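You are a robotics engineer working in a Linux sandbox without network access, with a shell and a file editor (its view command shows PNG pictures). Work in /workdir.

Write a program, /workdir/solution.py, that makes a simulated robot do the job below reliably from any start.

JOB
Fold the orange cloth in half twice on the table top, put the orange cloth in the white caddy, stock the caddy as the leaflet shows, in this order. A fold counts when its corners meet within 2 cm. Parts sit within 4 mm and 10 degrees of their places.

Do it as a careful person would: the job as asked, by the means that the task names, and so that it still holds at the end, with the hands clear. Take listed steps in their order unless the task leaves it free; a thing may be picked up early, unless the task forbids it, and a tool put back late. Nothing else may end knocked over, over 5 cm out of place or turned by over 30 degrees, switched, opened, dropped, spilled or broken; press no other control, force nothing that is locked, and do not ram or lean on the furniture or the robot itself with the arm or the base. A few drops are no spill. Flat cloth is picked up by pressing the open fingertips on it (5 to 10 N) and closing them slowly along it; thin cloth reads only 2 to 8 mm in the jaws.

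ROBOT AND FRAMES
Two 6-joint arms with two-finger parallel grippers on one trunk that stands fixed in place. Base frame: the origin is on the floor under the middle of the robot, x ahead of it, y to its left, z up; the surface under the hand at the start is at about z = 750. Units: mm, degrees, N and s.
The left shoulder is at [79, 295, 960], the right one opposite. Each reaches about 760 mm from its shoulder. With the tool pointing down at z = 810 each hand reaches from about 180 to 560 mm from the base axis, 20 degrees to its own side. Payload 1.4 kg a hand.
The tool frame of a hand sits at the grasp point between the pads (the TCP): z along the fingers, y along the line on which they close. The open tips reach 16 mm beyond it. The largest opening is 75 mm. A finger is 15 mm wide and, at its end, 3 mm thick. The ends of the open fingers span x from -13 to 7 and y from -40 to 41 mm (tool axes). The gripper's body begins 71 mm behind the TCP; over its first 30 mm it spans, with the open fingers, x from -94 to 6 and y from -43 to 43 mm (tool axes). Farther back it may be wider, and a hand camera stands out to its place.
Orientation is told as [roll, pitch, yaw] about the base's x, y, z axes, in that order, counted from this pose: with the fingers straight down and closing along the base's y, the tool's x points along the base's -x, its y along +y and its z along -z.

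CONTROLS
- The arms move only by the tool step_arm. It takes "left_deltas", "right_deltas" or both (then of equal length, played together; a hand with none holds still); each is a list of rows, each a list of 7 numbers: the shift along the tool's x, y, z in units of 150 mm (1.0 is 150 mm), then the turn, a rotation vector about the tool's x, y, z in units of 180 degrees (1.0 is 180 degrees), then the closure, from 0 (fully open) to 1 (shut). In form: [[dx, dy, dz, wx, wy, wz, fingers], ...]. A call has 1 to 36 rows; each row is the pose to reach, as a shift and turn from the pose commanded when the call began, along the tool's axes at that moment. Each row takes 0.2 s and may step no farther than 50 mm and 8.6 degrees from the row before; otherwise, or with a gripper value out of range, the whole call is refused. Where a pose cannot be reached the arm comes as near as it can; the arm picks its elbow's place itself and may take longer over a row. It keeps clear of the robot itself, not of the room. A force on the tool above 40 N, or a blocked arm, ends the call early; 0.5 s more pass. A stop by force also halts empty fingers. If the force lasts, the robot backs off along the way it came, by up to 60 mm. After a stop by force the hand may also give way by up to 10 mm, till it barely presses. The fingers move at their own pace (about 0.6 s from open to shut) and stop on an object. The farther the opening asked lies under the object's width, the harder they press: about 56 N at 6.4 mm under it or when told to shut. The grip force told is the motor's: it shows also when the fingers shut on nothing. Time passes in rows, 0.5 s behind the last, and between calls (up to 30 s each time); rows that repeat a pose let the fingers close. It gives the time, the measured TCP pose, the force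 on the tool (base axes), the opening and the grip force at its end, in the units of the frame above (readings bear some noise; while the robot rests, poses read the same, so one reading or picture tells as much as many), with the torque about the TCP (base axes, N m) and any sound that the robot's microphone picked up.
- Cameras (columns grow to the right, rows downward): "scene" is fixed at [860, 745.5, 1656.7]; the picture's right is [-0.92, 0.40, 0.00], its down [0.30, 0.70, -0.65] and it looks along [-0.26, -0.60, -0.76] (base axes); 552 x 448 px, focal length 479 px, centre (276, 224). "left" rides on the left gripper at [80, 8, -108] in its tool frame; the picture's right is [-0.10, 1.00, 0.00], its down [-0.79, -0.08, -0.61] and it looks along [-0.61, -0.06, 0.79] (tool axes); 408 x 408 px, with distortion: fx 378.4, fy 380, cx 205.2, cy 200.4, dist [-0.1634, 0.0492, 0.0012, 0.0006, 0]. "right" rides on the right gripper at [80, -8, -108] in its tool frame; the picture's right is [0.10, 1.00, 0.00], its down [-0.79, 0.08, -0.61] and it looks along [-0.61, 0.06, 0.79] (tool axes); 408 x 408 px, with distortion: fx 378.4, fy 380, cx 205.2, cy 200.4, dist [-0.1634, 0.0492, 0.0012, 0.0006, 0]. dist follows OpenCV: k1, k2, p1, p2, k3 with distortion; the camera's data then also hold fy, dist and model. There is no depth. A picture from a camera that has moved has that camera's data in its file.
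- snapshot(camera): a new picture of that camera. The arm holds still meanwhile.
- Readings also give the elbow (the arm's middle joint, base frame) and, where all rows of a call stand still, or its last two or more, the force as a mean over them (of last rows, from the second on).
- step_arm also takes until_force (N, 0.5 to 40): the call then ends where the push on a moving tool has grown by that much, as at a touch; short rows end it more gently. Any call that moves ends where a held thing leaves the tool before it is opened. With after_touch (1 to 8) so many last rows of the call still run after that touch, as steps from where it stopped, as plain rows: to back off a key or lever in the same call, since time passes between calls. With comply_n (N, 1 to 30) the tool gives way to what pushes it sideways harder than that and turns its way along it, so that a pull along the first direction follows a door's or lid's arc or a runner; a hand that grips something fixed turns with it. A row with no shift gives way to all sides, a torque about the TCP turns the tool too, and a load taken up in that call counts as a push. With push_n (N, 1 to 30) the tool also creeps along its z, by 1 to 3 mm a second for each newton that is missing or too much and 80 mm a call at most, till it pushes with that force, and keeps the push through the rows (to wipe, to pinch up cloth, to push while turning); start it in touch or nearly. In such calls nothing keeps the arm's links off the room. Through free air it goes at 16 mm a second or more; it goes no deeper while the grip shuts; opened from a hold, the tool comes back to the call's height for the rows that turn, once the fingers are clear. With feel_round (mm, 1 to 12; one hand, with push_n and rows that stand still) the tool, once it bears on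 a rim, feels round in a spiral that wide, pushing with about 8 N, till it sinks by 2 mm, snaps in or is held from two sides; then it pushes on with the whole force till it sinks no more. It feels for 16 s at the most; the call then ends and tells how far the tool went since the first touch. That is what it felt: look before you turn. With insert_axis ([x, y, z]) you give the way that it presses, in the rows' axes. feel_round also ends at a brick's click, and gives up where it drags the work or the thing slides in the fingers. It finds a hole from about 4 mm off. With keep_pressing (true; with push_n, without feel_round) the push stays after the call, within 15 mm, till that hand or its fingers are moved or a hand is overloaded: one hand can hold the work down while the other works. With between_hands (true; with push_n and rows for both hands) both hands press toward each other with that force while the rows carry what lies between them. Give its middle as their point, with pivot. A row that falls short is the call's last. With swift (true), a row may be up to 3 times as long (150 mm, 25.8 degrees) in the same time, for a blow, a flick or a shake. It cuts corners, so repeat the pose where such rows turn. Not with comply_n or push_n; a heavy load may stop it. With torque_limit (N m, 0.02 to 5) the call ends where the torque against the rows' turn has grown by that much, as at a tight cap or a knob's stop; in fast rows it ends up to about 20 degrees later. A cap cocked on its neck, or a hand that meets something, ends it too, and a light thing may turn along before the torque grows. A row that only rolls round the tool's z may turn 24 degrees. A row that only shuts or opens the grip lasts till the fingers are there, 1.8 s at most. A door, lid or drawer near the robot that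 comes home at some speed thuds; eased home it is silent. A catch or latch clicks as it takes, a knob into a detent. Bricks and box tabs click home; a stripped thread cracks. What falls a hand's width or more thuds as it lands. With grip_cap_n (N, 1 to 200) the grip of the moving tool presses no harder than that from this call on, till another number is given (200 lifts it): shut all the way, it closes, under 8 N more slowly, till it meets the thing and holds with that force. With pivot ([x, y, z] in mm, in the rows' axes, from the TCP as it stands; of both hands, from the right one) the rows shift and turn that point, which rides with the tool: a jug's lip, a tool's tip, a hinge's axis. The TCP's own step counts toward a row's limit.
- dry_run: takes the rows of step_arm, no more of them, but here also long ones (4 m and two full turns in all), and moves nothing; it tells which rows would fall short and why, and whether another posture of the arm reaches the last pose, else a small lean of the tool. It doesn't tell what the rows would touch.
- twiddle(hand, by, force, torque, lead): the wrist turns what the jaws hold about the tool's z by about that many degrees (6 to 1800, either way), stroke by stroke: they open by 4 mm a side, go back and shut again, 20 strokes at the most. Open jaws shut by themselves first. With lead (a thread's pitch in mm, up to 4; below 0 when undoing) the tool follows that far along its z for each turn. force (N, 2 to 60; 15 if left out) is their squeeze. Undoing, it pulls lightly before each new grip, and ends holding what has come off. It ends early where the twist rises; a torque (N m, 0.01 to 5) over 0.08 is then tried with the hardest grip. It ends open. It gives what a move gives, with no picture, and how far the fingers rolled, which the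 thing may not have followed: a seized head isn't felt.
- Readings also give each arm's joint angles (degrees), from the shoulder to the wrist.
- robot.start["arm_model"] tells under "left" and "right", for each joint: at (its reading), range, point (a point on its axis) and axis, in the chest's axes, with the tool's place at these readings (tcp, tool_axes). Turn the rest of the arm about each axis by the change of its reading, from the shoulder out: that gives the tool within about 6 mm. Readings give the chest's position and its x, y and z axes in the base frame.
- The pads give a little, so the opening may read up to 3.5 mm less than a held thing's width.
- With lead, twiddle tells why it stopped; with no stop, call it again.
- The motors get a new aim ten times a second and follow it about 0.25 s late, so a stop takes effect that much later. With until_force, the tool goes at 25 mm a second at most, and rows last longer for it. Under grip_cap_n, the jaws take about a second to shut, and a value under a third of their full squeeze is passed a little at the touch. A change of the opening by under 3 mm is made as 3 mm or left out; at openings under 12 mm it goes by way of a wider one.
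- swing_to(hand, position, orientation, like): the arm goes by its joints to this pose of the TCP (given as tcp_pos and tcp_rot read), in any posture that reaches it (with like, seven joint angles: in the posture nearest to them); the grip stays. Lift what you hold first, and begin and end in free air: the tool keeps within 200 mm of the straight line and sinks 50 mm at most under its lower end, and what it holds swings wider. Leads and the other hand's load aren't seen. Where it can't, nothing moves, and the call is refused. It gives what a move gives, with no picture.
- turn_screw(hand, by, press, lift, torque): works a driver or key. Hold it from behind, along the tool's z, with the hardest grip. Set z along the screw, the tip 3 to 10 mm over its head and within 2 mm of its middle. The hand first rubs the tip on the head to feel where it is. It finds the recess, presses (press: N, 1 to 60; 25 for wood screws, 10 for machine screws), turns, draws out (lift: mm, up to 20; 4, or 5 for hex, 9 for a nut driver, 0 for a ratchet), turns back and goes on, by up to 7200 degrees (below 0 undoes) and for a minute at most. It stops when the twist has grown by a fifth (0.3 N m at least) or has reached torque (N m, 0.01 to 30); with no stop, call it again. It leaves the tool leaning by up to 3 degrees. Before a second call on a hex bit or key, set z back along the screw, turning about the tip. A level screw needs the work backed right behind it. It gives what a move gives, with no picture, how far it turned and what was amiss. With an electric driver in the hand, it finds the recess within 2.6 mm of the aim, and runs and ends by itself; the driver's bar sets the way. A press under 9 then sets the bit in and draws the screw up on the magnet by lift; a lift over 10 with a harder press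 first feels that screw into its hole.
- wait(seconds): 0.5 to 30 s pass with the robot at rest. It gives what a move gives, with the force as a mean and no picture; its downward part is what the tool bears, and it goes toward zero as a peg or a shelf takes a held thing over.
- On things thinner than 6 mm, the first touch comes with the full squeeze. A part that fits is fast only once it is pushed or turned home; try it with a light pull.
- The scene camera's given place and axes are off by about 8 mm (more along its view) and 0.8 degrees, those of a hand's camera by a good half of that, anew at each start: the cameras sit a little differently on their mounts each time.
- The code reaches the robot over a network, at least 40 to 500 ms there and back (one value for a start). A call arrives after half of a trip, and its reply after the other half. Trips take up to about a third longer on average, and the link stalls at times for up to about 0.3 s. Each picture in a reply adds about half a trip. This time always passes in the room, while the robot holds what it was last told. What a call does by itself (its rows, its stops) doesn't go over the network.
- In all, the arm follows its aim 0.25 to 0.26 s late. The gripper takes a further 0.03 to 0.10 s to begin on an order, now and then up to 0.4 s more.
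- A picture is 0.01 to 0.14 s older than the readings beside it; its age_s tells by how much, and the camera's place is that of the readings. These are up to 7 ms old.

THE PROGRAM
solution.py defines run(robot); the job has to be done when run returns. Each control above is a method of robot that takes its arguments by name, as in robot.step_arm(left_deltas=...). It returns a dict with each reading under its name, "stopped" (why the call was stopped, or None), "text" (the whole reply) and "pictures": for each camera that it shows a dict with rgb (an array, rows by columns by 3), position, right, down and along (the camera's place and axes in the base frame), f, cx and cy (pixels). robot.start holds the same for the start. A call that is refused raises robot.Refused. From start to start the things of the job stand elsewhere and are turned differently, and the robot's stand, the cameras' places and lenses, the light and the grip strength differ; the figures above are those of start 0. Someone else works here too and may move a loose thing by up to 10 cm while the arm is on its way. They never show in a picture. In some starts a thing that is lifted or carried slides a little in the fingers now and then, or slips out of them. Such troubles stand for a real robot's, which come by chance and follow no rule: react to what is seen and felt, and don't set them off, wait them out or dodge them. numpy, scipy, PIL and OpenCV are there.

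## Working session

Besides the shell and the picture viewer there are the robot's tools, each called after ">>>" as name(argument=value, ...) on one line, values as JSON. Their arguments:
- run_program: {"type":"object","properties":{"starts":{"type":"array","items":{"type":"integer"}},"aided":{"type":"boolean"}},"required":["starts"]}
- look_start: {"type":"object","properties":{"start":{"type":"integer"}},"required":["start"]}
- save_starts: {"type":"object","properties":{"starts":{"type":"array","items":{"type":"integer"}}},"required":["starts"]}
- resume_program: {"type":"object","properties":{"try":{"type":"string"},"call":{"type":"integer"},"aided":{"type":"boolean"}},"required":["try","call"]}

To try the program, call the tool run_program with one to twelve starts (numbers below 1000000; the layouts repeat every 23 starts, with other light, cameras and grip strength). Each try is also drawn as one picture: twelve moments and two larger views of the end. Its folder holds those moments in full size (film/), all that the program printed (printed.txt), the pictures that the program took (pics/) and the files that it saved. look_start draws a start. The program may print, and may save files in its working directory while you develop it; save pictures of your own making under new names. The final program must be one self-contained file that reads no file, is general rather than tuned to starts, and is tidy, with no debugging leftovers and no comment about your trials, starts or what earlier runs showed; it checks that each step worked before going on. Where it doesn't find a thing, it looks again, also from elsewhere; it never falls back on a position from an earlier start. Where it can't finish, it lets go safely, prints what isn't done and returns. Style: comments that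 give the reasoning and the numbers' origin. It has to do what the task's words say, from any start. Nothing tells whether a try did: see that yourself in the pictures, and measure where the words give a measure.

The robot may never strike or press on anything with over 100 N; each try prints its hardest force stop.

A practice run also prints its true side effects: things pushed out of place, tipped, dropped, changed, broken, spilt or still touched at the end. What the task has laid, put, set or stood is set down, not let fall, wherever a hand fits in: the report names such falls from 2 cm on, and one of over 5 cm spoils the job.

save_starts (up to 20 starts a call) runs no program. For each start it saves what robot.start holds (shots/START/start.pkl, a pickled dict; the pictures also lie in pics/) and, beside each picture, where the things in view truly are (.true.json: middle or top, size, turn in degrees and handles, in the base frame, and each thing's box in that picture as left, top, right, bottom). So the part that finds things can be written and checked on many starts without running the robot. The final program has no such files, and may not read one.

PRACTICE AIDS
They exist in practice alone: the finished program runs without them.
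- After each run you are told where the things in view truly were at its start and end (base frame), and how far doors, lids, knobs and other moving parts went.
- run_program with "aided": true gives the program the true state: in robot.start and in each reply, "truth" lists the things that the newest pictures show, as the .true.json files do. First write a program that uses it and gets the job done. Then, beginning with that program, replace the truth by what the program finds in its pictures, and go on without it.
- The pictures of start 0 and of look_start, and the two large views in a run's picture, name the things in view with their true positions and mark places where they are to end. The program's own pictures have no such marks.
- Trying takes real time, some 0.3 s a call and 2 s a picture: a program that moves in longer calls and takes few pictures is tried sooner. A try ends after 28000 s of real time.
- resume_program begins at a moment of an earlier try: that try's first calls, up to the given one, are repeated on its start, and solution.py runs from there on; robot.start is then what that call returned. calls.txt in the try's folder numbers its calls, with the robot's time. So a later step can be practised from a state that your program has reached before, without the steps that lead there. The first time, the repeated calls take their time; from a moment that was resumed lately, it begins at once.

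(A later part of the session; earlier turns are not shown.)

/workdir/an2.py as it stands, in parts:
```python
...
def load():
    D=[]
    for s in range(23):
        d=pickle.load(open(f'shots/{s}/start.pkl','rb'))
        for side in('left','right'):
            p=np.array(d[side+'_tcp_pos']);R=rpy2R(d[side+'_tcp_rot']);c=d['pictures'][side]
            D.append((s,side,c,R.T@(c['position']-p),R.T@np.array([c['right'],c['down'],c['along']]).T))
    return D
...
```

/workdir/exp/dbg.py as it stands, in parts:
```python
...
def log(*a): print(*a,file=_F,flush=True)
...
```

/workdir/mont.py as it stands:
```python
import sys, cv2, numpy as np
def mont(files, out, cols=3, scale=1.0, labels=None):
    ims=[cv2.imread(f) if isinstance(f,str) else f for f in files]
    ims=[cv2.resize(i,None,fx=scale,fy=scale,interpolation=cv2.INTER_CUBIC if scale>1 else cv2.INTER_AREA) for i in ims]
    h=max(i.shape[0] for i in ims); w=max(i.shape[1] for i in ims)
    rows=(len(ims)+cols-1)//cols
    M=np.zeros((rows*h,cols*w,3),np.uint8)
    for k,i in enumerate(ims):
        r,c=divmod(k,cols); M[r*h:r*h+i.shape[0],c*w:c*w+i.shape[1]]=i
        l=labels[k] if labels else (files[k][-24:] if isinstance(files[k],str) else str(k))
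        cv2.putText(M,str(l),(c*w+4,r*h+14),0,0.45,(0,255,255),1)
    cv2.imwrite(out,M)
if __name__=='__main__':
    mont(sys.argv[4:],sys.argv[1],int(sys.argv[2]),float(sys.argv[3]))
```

```bash
cd /workdir; for s in 8 31 54 77 100 123 146 169; do echo == $s $(grep -c 'would meet' runs/014_start$s/log.txt) $(grep '^pinch ' runs/014_start$s/log.txt | sed 's/array//g; s/  */ /g'| cut -c7-10,25-); grep -E '^(pulled|hang|laid|F1|F2|pinched)' runs/014_start$s/log.txt | sed 's/, 75[34]\]/]/g; s/, /,/g'| cut -c1-130; done
```

```text
== 8 0 1.22 [([ 0.8, -46.6, -1.7]), ([-0.6, -8. , -0.8])] 0.0243 [([-0. , -7.6, 0. ])]
hang [[163,-260,801],[390,-218,738],[416,-202,744],[188,-177,713]] 861.0 0.27 [123,32,238,232,266,207]
laid [[146,-75],[387,-124,759],[412,-113,759],[170,-122]] 777.0 0.5 [53,27,247,241,269,217]
F1 [[143,-75],[385,-124,759],[410,-113,759],[169,-122]] 781.0 0.53 [54,27,247,241,270,216]
pinched [[166,-57,760],[363,-110,759],[387,-99,759],[184,-113]] 793.0 0.39 [59,27,203,204,225,179]
hang [[153,-76,772],[228,-88,764],[237,-73],[152,-95,780]] 891.0 0.15 [21,21,76,92,86,78]
laid [[252,-99,771],[262,-91],[231,-76],[262,-117,760]] 803.0 0.24 [23,35,22,52,36,26]
F2 [[253,-100,770],[264,-93],[230,-76],[264,-117,759]] 790.0 0.29 [23,38,21,55,38,25]
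== 31 0 0.88 [([ 0.3, -45.1, -0.7]), ([-0.2, -7.4, -0.1])] 0.055 [([ -0. , -11.4, 0. ])]
hang [[169,-271,817],[391,-235,747],[410,-212,748],[182,-185,723]] 866.0 0.3 [128,30,235,231,258,216]
laid [[149,-80],[392,-120,759],[412,-109,759],[170,-122]] 782.0 0.49 [47,22,247,242,264,222]
F1 [[148,-81],[392,-120,759],[412,-109,759],[170,-122]] 782.0 0.51 [47,22,247,242,265,222]
pinched [[160,-35],[387,-100,759],[404,-86,758],[167,-93]] 780.0 0.46 [58,22,236,238,250,220]
hang [[173,-46,755],[229,-64,759],[240,-35],[214,-62]] 901.0 0.16 [44,31,59,38,67,17]
laid [[227,-46,769],[260,-76],[243,-35],[218,-59]] 786.0 0.29 [22,45,48,34,25,45]
F2 [[225,-45,770],[260,-76],[242,-35],[218,-58]] 785.0 0.3 [22,45,50,33,26,46]
== 54 0 2.79[([ 1.3, -27. , 0.2]), ([ -1.1, -13. , -9.4])] 0.0 )]
hang [[173,-13,780],[409,42,775],[400,68,781],[163,65,811]] 895.0 0.29 [84,27,243,239,242,250]
laid [[154,-86],[397,-76],[401,-12],[162,-19]] 775.0 0.5 [68,64,243,239,258,242]
F1 [[154,-86],[397,-76],[401,-11],[162,-16]] 771.0 0.53 [70,66,243,239,258,243]
pinched [[175,-76],[381,-71],[382,-3],[186,-11]] 784.0 0.44 [66,69,207,196,220,204]
hang [[171,-21,762],[177,-25,764],[185,-6,774],[170,14,803]] 902.0 0.18 [54,24,7,38,24,56]
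laid [[241,-19,765],[260,-14,773],[264,9,768],[267,8,774]] 791.0 0.26 [38,24,21,7,36,23]
F2 [[238,-20,760],[255,-15,771],[264,15,759],[260,4,764]] 793.0 0.28 [33,33,21,12,43,21]
== 77 0 3.32 [([ 2.3, -43.4, -0.1]), ([ -1.2, -10.7, -5.5])] 0.0 )]
hang [[163,10,794],[406,42,777],[406,54,779],[169,77,797]] 898.0 0.19 [68,11,246,239,248,240]
laid [[150,-68],[395,-20],[400,-8],[160,-17]] 777.0 0.53 [52,13,249,241,257,235]
F1 [[150,-66],[395,-20],[401,-8],[161,-16]] 774.0 0.56 [51,14,249,241,258,234]
pinched [[168,-69],[379,-28],[387,-18],[173,-21]] 782.0 0.47 [48,13,215,214,225,207]
hang [[180,-66,765],[201,-55,763],[202,-32,767],[182,-19,794]] 899.0 0.13 [56,24,24,36,41,51]
laid [[233,-71,761],[240,-64,758],[246,-37,758],[249,-17]] 791.0 0.28 [56,27,10,20,36,48]
F2 [[228,-70,760],[235,-63,758],[241,-36,757],[245,-16]] 786.0 0.31 [57,27,10,20,36,48]
== 100 0 0.0 )] 3.57[([ 2.1, 12.8, -11.4]), ([ 0.5, -11.9, -2.6])] 0.0286 [([-0. , -7.4, 0. ])]
pulled [[178,-187,705],[387,-189,702],[401,18],[168,19]] 768.0 0.84 [212,213,209,233,306,306]
hang [[156,-209,733],[403,-209,738],[400,-204,738],[161,-173,737]] 855.0 0.16 [37,6,248,241,244,245]
laid [[151,-110,755],[400,-118,762],[398,-114,756],[155,-91]] 772.0 0.49 [19,7,249,244,248,246]
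F1 [[153,-115],[397,-125,762],[397,-121,756],[157,-96]] 773.0 0.5 [19,7,244,241,244,242]
pinched [[163,-101],[390,-108,761],[388,-104,755],[170,-85]] 785.0 0.42 [17,7,226,219,225,221]
hang [[139,-85,772],[257,-57,757],[251,-47],[161,-71,766]] 887.0 0.19 [27,12,123,94,120,98]
laid [[235,-102,768],[280,-51],[264,-42,752],[237,-77,766]] 793.0 0.26 [25,18,70,46,68,52]
F2 [[315,-88,778],[381,-60,758],[308,-16],[330,-69,774]] 910.0 0.16 [25,86,75,61,77,55]
== 123 0 0.0 )] 0.96 [([ 1.5, 12.9, -4.2]), ([ 0.1, -11.8, 2.3])] 0.0 )]
pulled [[175,-189,706],[381,-189,696],[404,13],[166,19]] 768.0 0.84 [213,211,207,238,309,304]
hang [[284,-168,627],[409,-265,764],[407,-218,745],[264,-73]] 859.0 0.35 [159,50,210,204,178,242]
laid [[342,-187,674],[455,-71],[439,-87,773],[249,-54]] 789.0 0.45 [181,29,180,194,171,207]
F1 [[327,-170,660],[471,-76],[443,-107],[249,-54]] 780.0 0.48 [168,42,195,201,161,223]
pinched [[331,-163,664],[450,-86,757],[421,-108,769],[273,-48]] 792.0 0.37 [156,38,169,160,149,181]
hang [[349,-177,741],[377,-91,819],[365,-109,844],[287,-38,787]] 907.0 0.21 [159,33,119,120,124,109]
laid [[424,-171,667],[482,-53,755],[490,-90,761],[351,-49]] 804.0 0.36 [166,38,158,145,141,130]
F2 [[477,-177,744],[504,-62,817],[494,-97,839],[424,-20,805]] 921.0 0.2 [177,43,140,110,126,91]
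== 146 0 0.0 )] 0.37 [([ 0.7, 13.6, -2.5]), ([ 0.2, -10.5, 0.5])] 0.0058 [([-0. , -3.6, -0. ])]
pulled [[180,-189,704],[386,-188,697],[407,13],[168,17]] 768.0 0.85 [212,210,206,238,307,304]
hang [[378,-154],[397,69,777],[435,57,786],[219,7]] 892.0 0.52 [226,40,225,224,221,190]
laid [[363,-182],[422,-28],[456,-39],[237,13]] 792.0 0.5 [233,36,166,225,171,190]
F1 [[366,-179],[424,-18],[460,-29],[237,13]] 793.0 0.51 [231,38,171,227,177,190]
pinched [[361,-180],[407,-13],[438,-15],[240,15]] 786.0 0.46 [230,31,173,200,182,169]
hang [[338,-137],[357,-28,831],[379,-41,819],[351,-26]] 899.0 0.16 [112,28,136,73,124,78]
laid [[379,-109],[453,22],[453,-4,752],[380,-3]] 800.0 0.26 [106,26,150,73,129,77]
F2 [[380,-113],[453,21,757],[451,-7],[374,-5]] 804.0 0.3 [108,28,152,77,127,83]
== 169 0 0.0 )] 0.109 [([-0. , 12.9, -0. ]), ([ 0. , -10.1, -0. ])] 0.0175 [([-0., -6., -0.])]
pulled [[189,-189,698],[395,-190,702],[405,18],[168,12]] 768.0 0.85 [209,214,206,238,304,308]
hang [[424,-112],[395,78,790],[426,66,793],[232,6]] 906.0 0.5 [225,34,196,207,182,183]
laid [[405,-156],[418,-29,756],[455,-42],[246,11]] 797.0 0.44 [231,40,128,216,124,177]
F1 [[404,-156],[419,-26,756],[459,-39],[246,11]] 796.0 0.45 [230,42,130,219,129,177]
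pinched [[387,-158,755],[400,-28],[431,-18],[250,24]] 792.0 0.38 [228,33,131,186,147,159]
hang [[353,-59],[393,-30,871],[409,-25,845],[338,45,793]] 919.0 0.19 [112,31,128,113,113,121]
laid [[380,-12,755],[509,-6,760],[504,6,759],[381,54]] 807.0 0.25 [67,13,130,132,126,142]
F2 [[374,-19],[512,-6,761],[513,9,759],[378,57]] 810.0 0.29 [76,15,139,143,142,148]
```

```bash
cd /workdir; cat > tmp/enh.py <<'E'
import pickle,sys,cv2,numpy as np
from mont import *
ims=[];lb=[]
for run,k in [('014_start8',0),('014_start54',0),('014_start77',0),('014_start100',0),('014_start8',1),('014_start31',1),('014_start54',1),('014_start77',1)]:
    L=pickle.load(open(f'runs/{run}/log.pkl','rb')); idx=[i for i,l in enumerate(L) if l[0]=='left']
    i=idx[-1] if k else idx[-4]
    im=L[i][1]['pictures']['left']['rgb'][:330].astype(np.float32)
    lg=np.log(im+8); b=cv2.GaussianBlur(lg,(0,0),.8); e=b+2.0*(b-cv2.GaussianBlur(lg,(0,0),5))
    ims.append(np.clip(np.exp(e)-8,0,255).astype(np.uint8)[:,:,::-1].copy()); lb.append(run[4:]+f':{i}')
mont(ims,'tmp/a.png',4,1.15,lb)
E
PYTHONPATH=. python3 tmp/enh.py
```

```text
Traceback (most recent call last):
  File "/workdir/tmp/enh.py", line 1, in <module>
    import pickle,sys,cv2,numpy as np
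ModuleNotFoundError: No module named 'cv2'
```

View /workdir/tmp/a.png

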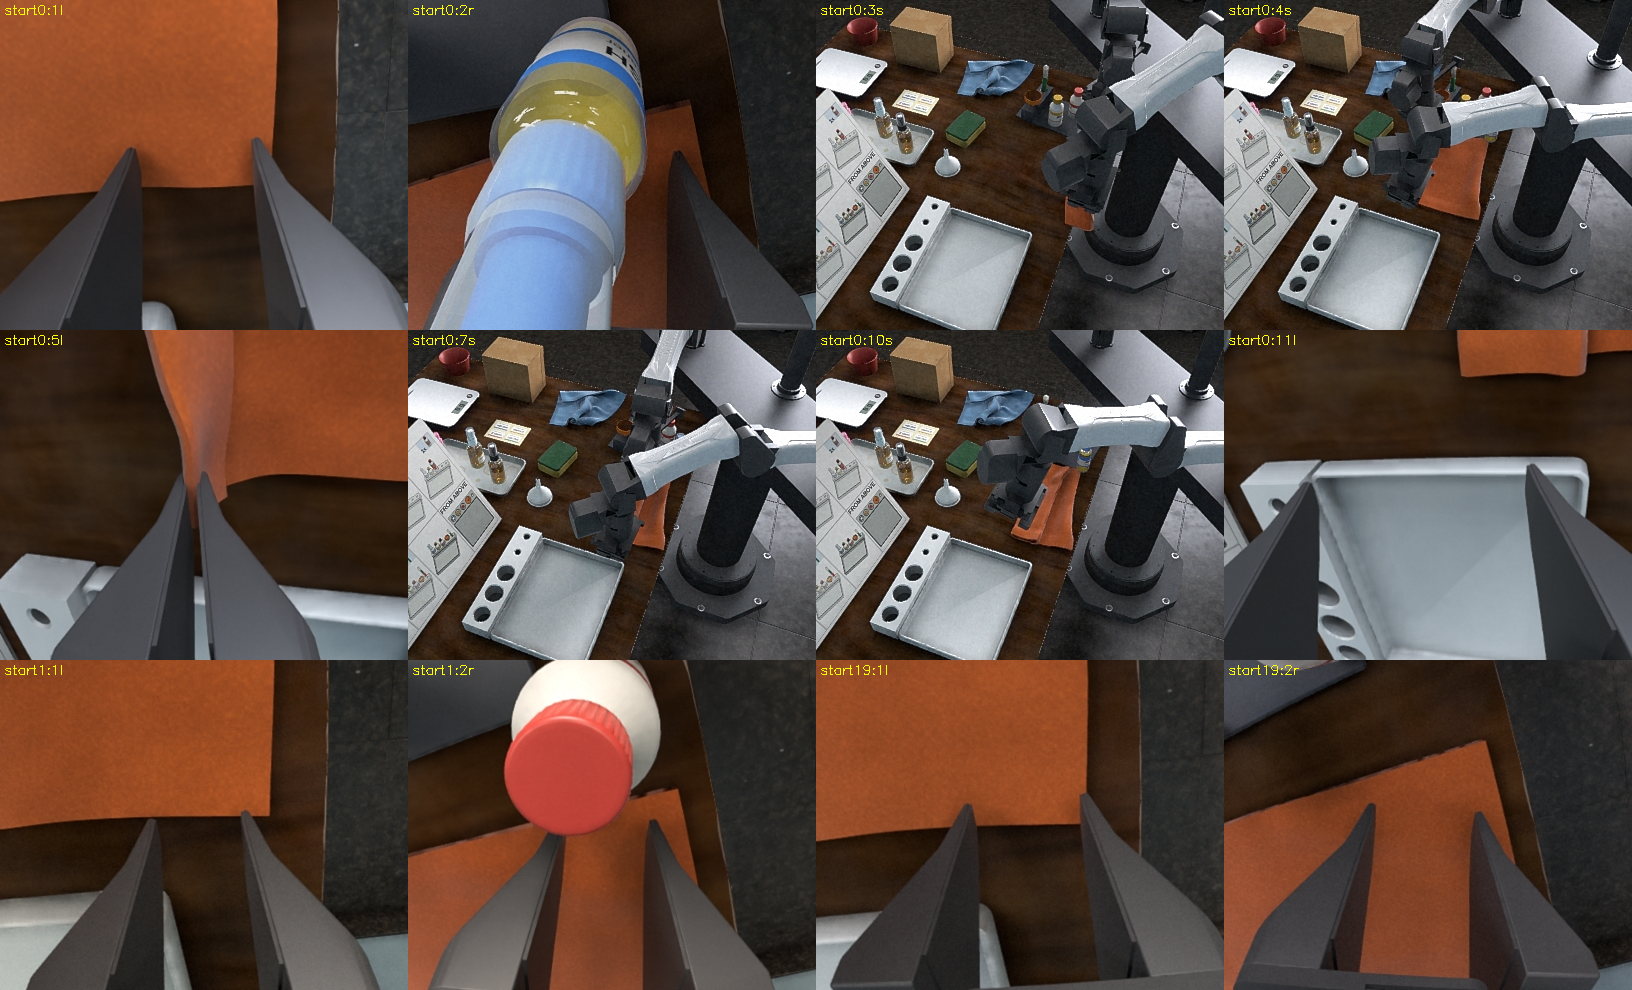

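```bash
cd /workdir; ls; ls src exp tmp runs | head -150
```

```text
an1.py
an2.py
an3.py
an4.py
an5.py
an6.py
an7.py
an8.py
an9.py
exp
fake.py
lay.py
mk.sh
mont.py
pics
runs
shots
show.py
solution.py
src
start0
t_caddy.py
t_survey.py
tab.py
tmp
exp:
base0.py
base1.py
common.py
dbg.py
e1.py
e2.py
e3.py
e4.py
e5.py
e6.py
e7.py
e8.py
e9.py
v.py

runs:
003_start20
004_start0
005_start0
006_start0
007_start1
007_start17
007_start2
008_start12
008_start19
008_start2
008_start21
008_start3
009_start1
009_start17
009_start2
009_start3
009_start9
010_start17
010_start18
010_start2
011_start1
011_start18
011_start19
011_start2
011_start8
011_start9
012_start0
012_start1
012_start12
012_start18
012_start19
012_start2
012_start8
012_start9
013_start0
013_start1
013_start12
013_start18
013_start19
013_start2
013_start8
013_start9
014_start100
014_start123
014_start146
014_start169
014_start31
014_start54
014_start77
014_start8

src:
10_geometry.py
20_arm.py
25_shape.py
30_view.py
40_caddy.py
50_survey.py

tmp:
D.pkl
D2.pkl
a.png
b.png
c.png
enh.py
fk
ph.py
sc.py
```

```bash
cd /workdir; cat src/10_geometry.py src/20_arm.py
```

```text
import cv2
import numpy as np
from scipy.optimize import least_squares
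from scipy.spatial.distance import cdist
from scipy.spatial.transform import Rotation

# ------------------------------------------------------------------ geometry

TABLE_Z = 750.0
X, Y, Z = np.eye(3)
FINGERS_DOWN = np.diag([-1.0, 1.0, -1.0])    # the tool's axes at roll = pitch = yaw = 0


def vec(*values):
    return np.array(values, float)


def norm(v):
    return np.linalg.norm(v, axis=-1)


def unit(v):
    return v / (norm(v)[..., None] + 1e-12)


def at_height(p, z):
    return vec(p[0], p[1], z)


def heading(v):
    return np.degrees(np.arctan2(v[1], v[0]))


def toward(deg):
    return vec(np.cos(np.radians(deg)), np.sin(np.radians(deg)), 0)


def wrap(deg, period=360.0):
    return (deg + period / 2) % period - period / 2


def turn(rotvec):
    """Matrix of a rotation vector given in degrees."""
    return cv2.Rodrigues(np.radians(np.asarray(rotvec, float)))[0]


def turn_of(matrix):
    return Rotation.from_matrix(matrix).as_rotvec(degrees=True)


def tool(azimuth, tilt=0.0, roll=0.0):
    """Tool axes with the fingers leaning by `tilt` toward `azimuth`, rolled about their length."""
    return turn(azimuth * Z) @ turn(-tilt * Y) @ turn(roll * Z) @ FINGERS_DOWN


def from_rpy(rpy):
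    return Rotation.from_euler("xyz", rpy, degrees=True).as_matrix() @ FINGERS_DOWN


def to_rpy(axes):
    return Rotation.from_matrix(axes @ FINGERS_DOWN).as_euler("xyz", degrees=True)


def blend(a, b, share):
    """The pose at `share` of the straight way from pose a to pose b; a pose is (place, axes)."""
    return a[0] + share * (b[0] - a[0]), a[1] @ turn(share * turn_of(a[1].T @ b[1]))


def apart(a, b):
    """Distance in mm and angle in degrees between two poses."""
    return norm(a[0] - b[0]), norm(turn_of(a[1].T @ b[1]))


# The arm in closed form, with the lengths and ranges of robot.start["arm_model"]: a turret, three
# pitch joints in one upright plane, then a swing and a roll of the wrist.
TURRET = {"left": vec(60, 300, 960), "right": vec(60, -300, 960)}
SHOULDER_OUT, UPPER_ARM, FOREARM, WRIST_LINK, FOREARM_BEND = 20.0, 264.0, 252.2, 74.0, 13.76
WRIST_IN_TOOL = vec(-44, 0, -166.3)
# The elbow's lower bound keeps 10 degrees from the stretched arm, where it cannot be steered.
JOINT_LOW = vec(-140, -88, FOREARM_BEND + 10, -88, 2, -118)
JOINT_HIGH = vec(140, 118, 175, 88, 178, 118)


def forward(side, q):
    plane = turn(q[0] * Z)
    a = np.radians([q[1], q[1] + q[2] - FOREARM_BEND, q[1] + q[2] + q[3]])
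    links = vec(UPPER_ARM, FOREARM, WRIST_LINK)
    wrist = TURRET[side] + plane @ vec(SHOULDER_OUT + links @ np.sin(a), 0, links @ np.cos(a))
    axes = plane @ turn(q[1:4].sum() * Y) @ turn((q[4] - 90) * X) @ turn(q[5] * Z)
    return wrist - axes @ WRIST_IN_TOOL, axes


def inverse(side, pose):
    """Joint angles for a pose, elbow up. Beyond reach, the elbow's angle runs on below its bound."""
    wrist = pose[0] + pose[1] @ WRIST_IN_TOOL - TURRET[side]
    azimuth = heading(wrist)
    m = turn(-azimuth * Z) @ pose[1]
    pitch = np.arctan2(m[0, 2], m[2, 2]) % (2 * np.pi)
    out = norm(wrist[:2]) - SHOULDER_OUT - WRIST_LINK * np.sin(pitch)
    up = wrist[2] - WRIST_LINK * np.cos(pitch)
    c = (out ** 2 + up ** 2 - UPPER_ARM ** 2 - FOREARM ** 2) / (2 * UPPER_ARM * FOREARM)
    bend = np.arccos(max(c, -1.0)) if c < 1 else 1 - c
    shoulder = np.arctan2(out, up) - np.arctan2(FOREARM * np.sin(bend), UPPER_ARM + FOREARM * np.cos(bend))
    shoulder, elbow = np.degrees(shoulder), np.degrees(bend) + FOREARM_BEND
    return vec(azimuth, shoulder, elbow, np.degrees(pitch) - shoulder - elbow,
               90 - np.degrees(np.arcsin(np.clip(m[1, 2], -1, 1))), np.degrees(np.arctan2(m[1, 0], m[1, 1])))


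def joint_room(q):
    """Degrees left to the nearest joint limit."""
    return min((q - JOINT_LOW).min(), (JOINT_HIGH - q).min())


# ------------------------------------------------------------------ moving the arms

class Trouble(Exception):
    """A step that cannot be carried out as planned."""


FULL_GAP = 75.0
ROW_MM, ROW_DEG, MAX_ROWS = 48.0, 8.3, 36    # just inside the limits of step_arm
# Friction lets each joint trail its command by about this many degrees. These are first guesses:
# every free move refines them.
JOINT_PLAY = vec(0.42, 1.1, 0.95, 0.9, 0.85, 0.85)
JOINT_GIVE = vec(0.5, 0.5, 0.42, 2.2, 3.5, 3.5)    # degrees per N m, from pressing on the table
# The gears' slack: a link stays this far behind its motor (measured with the hand cameras).
BACKLASH = vec(0.2, 0.07, 0.05, 0.05, 0.1, 0.1)
# Why the tool is not where it is read, each with its usual size: zero errors of the six joints
# (degrees), shift (mm) and turn of the tool, shift and turn of the arm's foot.
FLAW_SIZES = np.r_[0.6, [1.2] * 5, [2.5] * 3, 0.5, 0.5, 1.2, [2.0] * 3, [0.3] * 3]
FLAW_GROUPS = [6, 9, 12, 15]


def flawed(side, q, flaws):
    joint, tool_shift, tool_turn, base_shift, base_turn = np.split(flaws, FLAW_GROUPS)
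    place, axes = forward(side, q + joint)
    foot = turn(base_turn)
    return TURRET[side] + base_shift + foot @ (place + axes @ tool_shift - TURRET[side]), foot @ axes @ turn(tool_turn)


def sample(ways, speed):
    """One pose per 0.2 s row along straight pieces through equally many poses per way, easing in and out."""
    spans = np.max([[max(mm / (0.2 * speed), deg / np.clip(0.06 * speed, 3, 7), 1e-3)
                     for mm, deg in map(apart, way[:-1], way[1:])] for way in ways], 0)
    marks = np.r_[0, np.cumsum(spans)]
    steps = np.r_[0.5, np.ones(int(np.ceil(marks[-1] - 1.3))), 0.55, 0.25] if marks[-1] > 1.3 else np.ones(2)
    where = np.interp(np.cumsum(steps) / steps.sum() * marks[-1], marks, np.arange(len(marks)))
    index = np.minimum(where.astype(int), len(marks) - 2)
    return [[blend(way[i], way[i + 1], w - i) for i, w in zip(index, where)] for way in ways]


class Arm:
    """One arm. Poses given to it and taken from it are true ones, not the motors' readings."""

    def __init__(self, robot, side):
        self.robot, self.side = robot, side
        self.flaws = np.zeros(len(FLAW_SIZES))
        self.opening = FULL_GAP
        # Per joint: the middle and the half width of its play, their covariance, and the side of
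        # the play (-1 to 1) that the command is on.
        self.play = np.c_[np.zeros(6), JOINT_PLAY]
        self.play_cov = np.tile(np.diag([0.05, 0.03]), (6, 1, 1))
        self.lead = np.zeros(6)
        self.take(robot.start)
        self.command = self.reading

    def take(self, reply):
        def get(name):
            return reply[f"{self.side}_{name}"]
        self.reading = vec(*get("tcp_pos")), from_rpy(get("tcp_rot"))
        self.q = inverse(self.side, self.reading)
        self.force, self.gap = vec(*get("wrist_force")), get("finger_gap")
        self.reply = reply

    @property
    def pose(self):
        return flawed(self.side, self.q - BACKLASH * self.lead, self.flaws)

    def joints(self, pose):
        """The motor angles that truly give this pose."""
        joint, tool_shift, tool_turn, base_shift, base_turn = np.split(self.flaws, FLAW_GROUPS)
        back = turn(-base_turn)
        axes = back @ pose[1] @ turn(-tool_turn)
        place = TURRET[self.side] + back @ (pose[0] - TURRET[self.side] - base_shift) - axes @ tool_shift
        return inverse(self.side, (place, axes)) - joint

    def room(self, *poses):
        return min(joint_room(self.joints(pose)) for pose in poses)

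    def bearing(self, point):
        return heading(point - TURRET[self.side])

    def commands(self, path):
        """The poses to command so that the joints, trailing by their play, follow the path."""
        middle, half = self.play.T
        self.lead = np.clip((inverse(self.side, self.command) - self.q - middle) / half, -1, 1)
        before, out = self.q - BACKLASH * self.lead, []
        for pose in path:
            q = self.joints(pose)
            if joint_room(q) < -4:
                raise Trouble(f"the {self.side} arm cannot reach {pose[0].round()}")
            self.lead = np.clip(self.lead + (q - before) / 0.1, -1, 1)
            out.append(forward(self.side, q + middle + self.lead * (half + BACKLASH)))
            before = q
        return out

    def learn(self, q_before):
        """Kalman step: a joint that has just moved freely trails by one half of its play."""
        trail = inverse(self.side, self.command) - self.q
        travel = abs(self.q - q_before)
        self.play_cov += np.eye(2) * 0.003 * min(1 + travel.max() / 8, 4)
        for j in np.flatnonzero((travel > 0.2) & (abs(self.lead) > 0.99)):
            h = vec(1, self.lead[j])
            # Stick and slip scatter it by 0.2 degrees; after a fast move the joint is still creeping.
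            noise = 0.04 + (travel[j] / 25) ** 2
            gain = self.play_cov[j] @ h / (h @ self.play_cov[j] @ h + noise)
            self.play[j] += gain * (trail[j] - h @ self.play[j])
            self.play_cov[j] -= np.outer(gain, h @ self.play_cov[j])
        self.play[:, 1] = np.clip(self.play[:, 1], 0.4 * JOINT_PLAY, 2 * JOINT_PLAY)

    def row(self, command, opening):
        place, axes = self.command
        return np.r_[axes.T @ (command[0] - place) / 150, turn_of(axes.T @ command[1]) / 180,
                     1 - opening / FULL_GAP].tolist()

    def move(self, *poses, speed=200, opening=None, free=True, **options):
        """Goes through the poses at `speed` mm/s. Returns why it was stopped, or None."""
        if opening is not None:
            self.opening = opening
        return glide({self: poses}, speed, free, **options)

    def arc(self, start, goal):
        """Poses on the way on which every joint turns evenly; it stays within reach if its ends do."""
        a, b = self.joints(start), self.joints(goal)
        n = int(abs(b - a).max() / 6) + 1
        return [flawed(self.side, a + (b - a) * k / n, self.flaws) for k in range(1, n + 1)]

    def settle(self, pose, within=1.0, tries=2):
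        for _ in range(tries):
            mm, deg = apart(self.pose, pose)
            if mm < within and deg < 0.6 * within:
                break
            self.move(pose, speed=60)

    def leaning(self, pose, point, force):
        """The pose to aim at so that the hand, held at `pose`, pushes with `force` at `point` (tool axes).
        Aiming straight into the table instead would make the soft wrist skid."""
        q = self.joints(pose)

        def place(q):
            return compose(flawed(self.side, q, self.flaws), (point, pose[1]))[0]

        torques = force @ jacobian(place, q)[1] * np.degrees(1e-3)
        return flawed(self.side, np.clip(q + JOINT_GIVE * torques, JOINT_LOW, JOINT_HIGH), self.flaws)

    def rest(self):
        """Lets the wrist finish creeping, so that a picture and the readings belong together."""
        self.take(self.robot.wait(seconds=0.5))

    def swing(self, pose):
        """A move by the joints. Its aim is absolute, so it also makes the command known exactly."""
        q_before, q = self.q, self.joints(pose)
        self.lead = np.sign(q - q_before)
        command = forward(self.side, q + self.play[:, 0] + self.lead * self.play[:, 1])
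        self.take(self.robot.swing_to(hand=self.side, position=command[0].tolist(),
                                      orientation=to_rpy(command[1]).tolist()))
        self.command = command
        self.learn(q_before)


def drive(paths, free=True, **options):
    """Plays equally long paths, given by arm. Returns why they were stopped, or None."""
    arms = list(paths)
    q_before = [arm.q for arm in arms]
    rows = [tuple(arm.command for arm in arms)]
    for goal in zip(*[arm.commands(paths[arm]) for arm in arms]):
        last = rows[-1]
        n = int(max(max(mm / ROW_MM, deg / ROW_DEG) for mm, deg in map(apart, last, goal))) + 1
        rows += [tuple(blend(a, b, k / n) for a, b in zip(last, goal)) for k in range(1, n + 1)]
    for first in range(1, len(rows), MAX_ROWS):
        part = rows[first:first + MAX_ROWS]
        deltas = {arm.side + "_deltas": [arm.row(r[i], arm.opening) for r in part] for i, arm in enumerate(arms)}
        reply = arms[0].robot.step_arm(**deltas, **options)
        stopped = reply["stopped"] or ("out of reach" if "out of reach" in reply["text"] else None)
        for i, arm in enumerate(arms):
            arm.take(reply)
            arm.command = part[-1][i]
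            if stopped and "measured one" in stopped:
                arm.command = arm.reading
            elif stopped:
                # The command then rests on the rows' way, level with the tool.
                way = [r[i] for r in rows[first - 1:first + MAX_ROWS]]
                way = [blend(a, b, s) for a, b in zip(way[:-1], way[1:]) for s in np.linspace(0, 1, 12)]
                arm.command = min(way, key=lambda pose: np.dot(apart(pose, arm.reading), (1, 0.3)))
                arm.play_cov[:, 0, 0] += 0.3
        if stopped:
            return stopped
    if free:
        for arm, q in zip(arms, q_before):
            arm.learn(q)
    return None



def glide(ways, speed, free=True, **options):
    """Takes each arm through its poses, all in step."""
    return drive(dict(zip(ways, sample([[arm.pose, *way] for arm, way in ways.items()], speed))), free, **options)


def grip(openings, **options):
    """Plays a row for each opening, given by arm, and leaves the arms' commands as they are."""
    deltas = {arm.side + "_deltas": [arm.row(arm.command, o) for o in rows] for arm, rows in openings.items()}
    reply = next(iter(openings)).robot.step_arm(**deltas, **options)
    for arm, rows in openings.items():
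        arm.take(reply)
        arm.opening = rows[-1]
        if reply["stopped"]:
            arm.command, arm.opening = arm.reading, np.clip(arm.gap, 0, FULL_GAP)
    return reply["stopped"]
```

```bash
cd /workdir; cat src/25_shape.py src/30_view.py
```

```text
# ------------------------------------------------------------------ keeping clear

# The hand as balls (x, y, z, radius) in tool axes, after pictures of it. For a finger, y counts
# outward from its pad.
FINGER_BALLS = np.array([(x, out, z, r) for z, out, r, xs in (
    (13, 1.5, 3, (-2, 4)), (0, 2, 4, (-13, -4, 4)), (-15, 3, 5, (-22, -9, 4)), (-32, 5, 7, (-32, -14, 4)),
    (-50, 9, 10, (-55, -35, -15, 3)), (-61, 12, 12, (-92, -72, -50, -25, 0))) for x in xs], float)
BODY_BALLS = np.array([*[(x, y, -78, 16) for x in (-80, -44, -8) for y in (-30, 0, 30)],
                       *[(-44, 0, z, 31) for z in (-105, -135, -165, -185)], (-82, 0, -100, 25),
                       *[(x, 0, -108, 8) for x in (0, 20, 40, 60)], (80, 0, -108, 24)], float)
TIP_BALLS = 10    # so many of the first balls are the fingers' ends
FINGERTIPS = vec(2, 0, 16)


def body(side, pose, gap):
    """The hand and its forearm as balls in the base frame."""
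    finger = FINGER_BALLS + vec(0, gap / 2, 0, 0)
    hand = np.vstack([np.stack([finger, finger * vec(1, -1, 1, 1)], 1).reshape(-1, 4), BODY_BALLS])
    q = inverse(side, pose)
    pitch = np.radians([q[1:4].sum(), q[1] + q[2] - FOREARM_BEND])
    last_link, forearm = np.outer(np.sin(pitch), toward(q[0])) + np.outer(np.cos(pitch), Z)
    wrist = pose[0] + pose[1] @ WRIST_IN_TOOL
    arm = [wrist - WRIST_LINK * last_link * 0.6, *(wrist - WRIST_LINK * last_link - np.outer(np.arange(0, 260, 50), forearm))]
    return np.vstack([np.c_[pose[0] + hand[:, :3] @ pose[1].T, hand[:, 3]], np.c_[arm, np.full(len(arm), 40)]])


def clearance(balls, others):
    """For each ball, the air between it and the nearest of the others."""
    return (cdist(balls[:, :3], others[:, :3]) - others[:, 3]).min(1) - balls[:, 3]


def placed(point, axes, anchor=FINGERTIPS):
    """The pose with these axes that brings `anchor` (tool axes) to `point`."""
    return point - axes @ anchor, axes


def contrive(wishes, things, anchor=FINGERTIPS, firmness=(1, 1, 1), like=None, spare=6):
    """Turns each hand as little as need be, about its anchor, so that it is within reach and clear of the
    table, of `things` (balls) and of the other hand. A wish is (point, axes, opening) by arm; firmness
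    tells how unwelcome a turn about each of the tool's axes is. Returns the poses by arm and a cost."""
    def poses(x):
        return {arm: placed(point, axes @ turn(change), anchor)
                for (arm, (point, axes, _)), change in zip(wishes.items(), x.reshape(-1, 3))}

    def misses(x):
        out, bodies = [(x.reshape(-1, 3) * firmness).ravel() / 30], []
        for arm, pose in poses(x).items():
            q, balls = arm.joints(pose), body(arm.side, pose, wishes[arm][2])
            out += [np.maximum(spare - np.minimum(q - JOINT_LOW, JOINT_HIGH - q), 0),
                    np.maximum(TABLE_Z + 6 - balls[TIP_BALLS:, 2] + balls[TIP_BALLS:, 3], 0) / 2]
            if len(things):
                out.append(np.maximum(12 - clearance(balls, things), 0) / 4)
            bodies.append(body(arm.side, forward(arm.side, q), 0))
        if len(bodies) == 2:
            # The robot goes by its readings, and refuses moves from about 45 mm on.
            out.append(np.maximum(55 - clearance(*bodies), 0) / 4)
        return np.concatenate(out)

    start = np.concatenate([turn_of(wish[1].T @ like[arm][1]) if like else np.zeros(3) for arm, wish in wishes.items()])
    fit = least_squares(lambda step: misses(start + step), 0 * start, x_scale=10, ftol=1e-3, max_nfev=30)
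    return poses(start + fit.x), 2 * fit.cost

# ------------------------------------------------------------------ pictures

def pick(image, spots):
    """The image's values at fractional pixel places (..., 2); zero outside it."""
    flat = spots.reshape(-1, 2).astype(np.float32)
    grid = np.vstack([flat, np.zeros((-len(flat) % 1000, 2), np.float32)]).reshape(-1, 1000, 2)
    values = cv2.remap(image, grid, None, cv2.INTER_LINEAR, borderMode=cv2.BORDER_CONSTANT)
    return values.reshape(-1, *image.shape[2:])[:len(flat)].reshape(*spots.shape[:-1], *image.shape[2:])


def slopes(image, blur):
    smooth = cv2.GaussianBlur(image, (0, 0), blur)
    return cv2.Sobel(smooth, -1, 1, 0) / 8, cv2.Sobel(smooth, -1, 0, 1) / 8


def nudged(pose, change):
    """A pose shifted by change[:3] and turned by change[3:], both in the axes it is told in."""
    return pose[0] + change[:3], turn(change[3:]) @ pose[1]


def compose(a, b):
    return a[0] + a[1] @ b[0], a[1] @ b[1]


def relative(a, b):
    """Pose b as seen from pose a."""
    return a[1].T @ (b[0] - a[0]), a[1].T @ b[1]


def jacobian(function, x, step=1e-3):
    here = function(x)
    return here, np.stack([(function(x + step * e) - here) / step for e in np.eye(len(x))], -1)


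class View:
    """A picture, its lens and the pose of its camera (axes: right, down, along)."""

    def __init__(self, picture):
        self.rgb = np.asarray(picture["rgb"])
        # The root makes edges in dark and in bright parts count alike.
        self.tone = np.sqrt(self.rgb.astype(np.float32) + 4)
        self.size = vec(*self.rgb.shape[1::-1])
        self.focal = vec(picture["f"], picture.get("fy", picture["f"]))
        self.centre = vec(picture["cx"], picture["cy"])
        self.dist = vec(*picture.get("dist", np.zeros(5)))
        self.pose = vec(*picture["position"]), np.array([picture[k] for k in ("right", "down", "along")], float).T
        self.clear = np.ones(self.rgb.shape[:2], np.float32)    # 0 where the hand is in the way

    def project(self, points, pose=None):
        place, axes = pose or self.pose
        p = (points - place) @ axes
        x, y = np.moveaxis(p[..., :2] / np.maximum(p[..., 2:], 1e-3), -1, 0)
        x, y = np.clip(x, -1.2, 1.2), np.clip(y, -1.2, 1.2)      # the lens model holds only near the picture
        k1, k2, p1, p2 = self.dist[:4]
        r2 = x * x + y * y
        gain = 1 + k1 * r2 + k2 * r2 * r2
        return np.stack([x * gain + 2 * p1 * x * y + p2 * (r2 + 2 * x * x),
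                         y * gain + p1 * (r2 + 2 * y * y) + 2 * p2 * x * y], -1) * self.focal + self.centre

    def rays(self, spots):
        ideal = (np.asarray(spots, float).reshape(-1, 1, 2) - self.centre) / self.focal
        flat = cv2.undistortPoints(ideal, np.eye(3), self.dist)[:, 0]
        return unit(np.c_[flat, np.ones(len(flat))] @ self.pose[1].T)

    def on_level(self, spots, z):
        rays = self.rays(spots)
        return self.pose[0] + rays * ((z - self.pose[0][2]) / np.minimum(rays[:, 2], -0.02))[:, None]

    def shows(self, spots):
        return pick(self.clear, spots) > 0.99

    def across(self, points, tangents, pose=None):
        """Where edge points lie in the picture, and the unit steps across their edges there."""
        spots = self.project(points, pose)
        along = unit(self.project(points + 0.1 * tangents, pose) - spots)
        return spots, np.c_[along[:, 1], -along[:, 0]]

    def edges(self, image, spots, steps, reach, strength):
        """The strongest edge within `reach` pixels of each spot, and a weight from 0 to 1 for it.
        `strength` rates the image's slope along the step; 1 stands for a clear edge."""
        offsets = np.arange(-reach - 0.5, reach + 0.51, 0.25)
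        profile = pick(image, spots[:, None] + steps[:, None] * offsets[:, None])
        rating = strength(profile[:, 4:] - profile[:, :-4])
        best = rating.argmax(1)
        found = spots + steps * offsets[best + 2][:, None]
        inside = (best > 0) & (best < rating.shape[1] - 1) & self.shows(found - 2 * steps) & self.shows(found + 2 * steps)
        return found, np.clip(rating.max(1), 0, 1) * inside


def robust_fit(misses, x, scale, prior=None, rounds=4):
    """Gauss-Newton with Cauchy weights. Returns x, the last misses and the information matrix."""
    for _ in range(rounds):
        miss, slope = jacobian(misses, x)
        weight = 1 / (1 + (miss / scale) ** 2)
        information = slope.T @ (slope * weight[:, None]) + 1e-6 * np.eye(len(x))
        pull = slope.T @ (weight * miss)
        if prior is not None:
            middle, spread = prior
            information, pull = information + np.diag(spread ** -2.0), pull + (x - middle) * spread ** -2.0
        x = x - np.linalg.solve(information, pull)
    return x, misses(x), information


# One finger's outline as the hand camera sees it, in tool axes; y counts outward from its pad.
FINGER_OUTLINE = vec((13, 17, -50), (9.5, 6, -14), (7, 2.7, 16), (7, 0, 16), (-4, 0, 16), (-18, 0, 0),
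                     (-29.5, 0, -18), (-40.3, 0, -35))


def finger_outlines(gap):
    return [(FINGER_OUTLINE + gap / 2 * Y) * vec(1, side, 1) for side in (-1, 1)]


def stated_mount(robot, side):
    """The camera's pose in the tool frame as the robot states it."""
    tool_pose = vec(*robot.start[side + "_tcp_pos"]), from_rpy(robot.start[side + "_tcp_rot"])
    place, axes = relative(tool_pose, View(robot.start["pictures"][side]).pose)
    return place, Rotation.from_matrix(axes).as_matrix()


def true_mount(views, mount):
    """The camera's pose in the tool frame, from the outline of the open fingers in its pictures."""
    points, tangents = [], []
    for outline in finger_outlines(FULL_GAP):
        for a, b, n, first in zip(outline[:-1], outline[1:], (8, 10, 1, 4, 5, 5, 5), (0.4, 0, 0, 0, 0, 0, 0)):
            points.append(a + (first + (1 - first) * (np.arange(n) + 0.5) / n)[:, None] * (b - a))
            tangents.append(np.tile(unit(b - a), (n, 1)))
    points, tangents = np.vstack(points), np.vstack(tangents)
    lens, (place, axes) = views[0], mount
    steps = lens.across(points, tangents, mount)[1]
    # The mount may be off by 12 mm sideways and twice that along the view: try a grid first.
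    grid = np.stack(np.meshgrid(np.arange(-12, 13.0), np.arange(-12, 13.0), np.arange(-24, 25.0, 2)), -1).reshape(-1, 3)
    tried = lens.project(points - (grid @ axes.T)[:, None], mount)
    score = 0
    for view in views[:3]:
        du, dv = slopes(view.tone, 2.0)
        score += np.minimum(norm(pick(du, tried) * steps[:, :1] + pick(dv, tried) * steps[:, 1:]), 0.5).sum(1)
    x = np.r_[axes @ grid[score.argmax()], 0, 0, 0]
    images = [cv2.GaussianBlur(view.tone, (0, 0), 0.9) for view in views]
    for reach in (4, 2.5, 2):
        spots, steps = lens.across(points, tangents, nudged(mount, x))
        found, weight = map(np.array, zip(*[lens.edges(image, spots, steps, reach, lambda d: norm(d) / 0.6)
                                            for image in images]))
        x = robust_fit(lambda x: (((lens.project(points, nudged(mount, x)) - found) * steps).sum(-1) * weight).ravel(),
                       x, 0.7, (np.zeros(6), np.r_[[20] * 3, [0.3 / np.sqrt(len(views))] * 3]))[0]
    return nudged(mount, x)


def hide_hand(view, mount, gap):
    """Marks the fingers and the gripper's body as not clear."""
    hidden = np.zeros(view.clear.shape, np.uint8)
    for outline, side in zip(finger_outlines(gap), (-1, 1)):
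        ring = np.vstack([(13, side * (gap / 2 + 24), -66), outline, (-58, side * gap / 2, -62), (13, side * gap / 2, -66)])
        ring = np.vstack([np.linspace(a, b, 5) for a, b in zip(ring[:-1], ring[1:])])
        cv2.fillPoly(hidden, [view.project(ring, mount).round().astype(np.int32)], 1)
    hidden[int(view.project(vec(8, 0, -60), mount)[1]) - 10:] = 1
    view.clear = 1 - cv2.dilate(hidden, np.ones((7, 7))).astype(np.float32)
```

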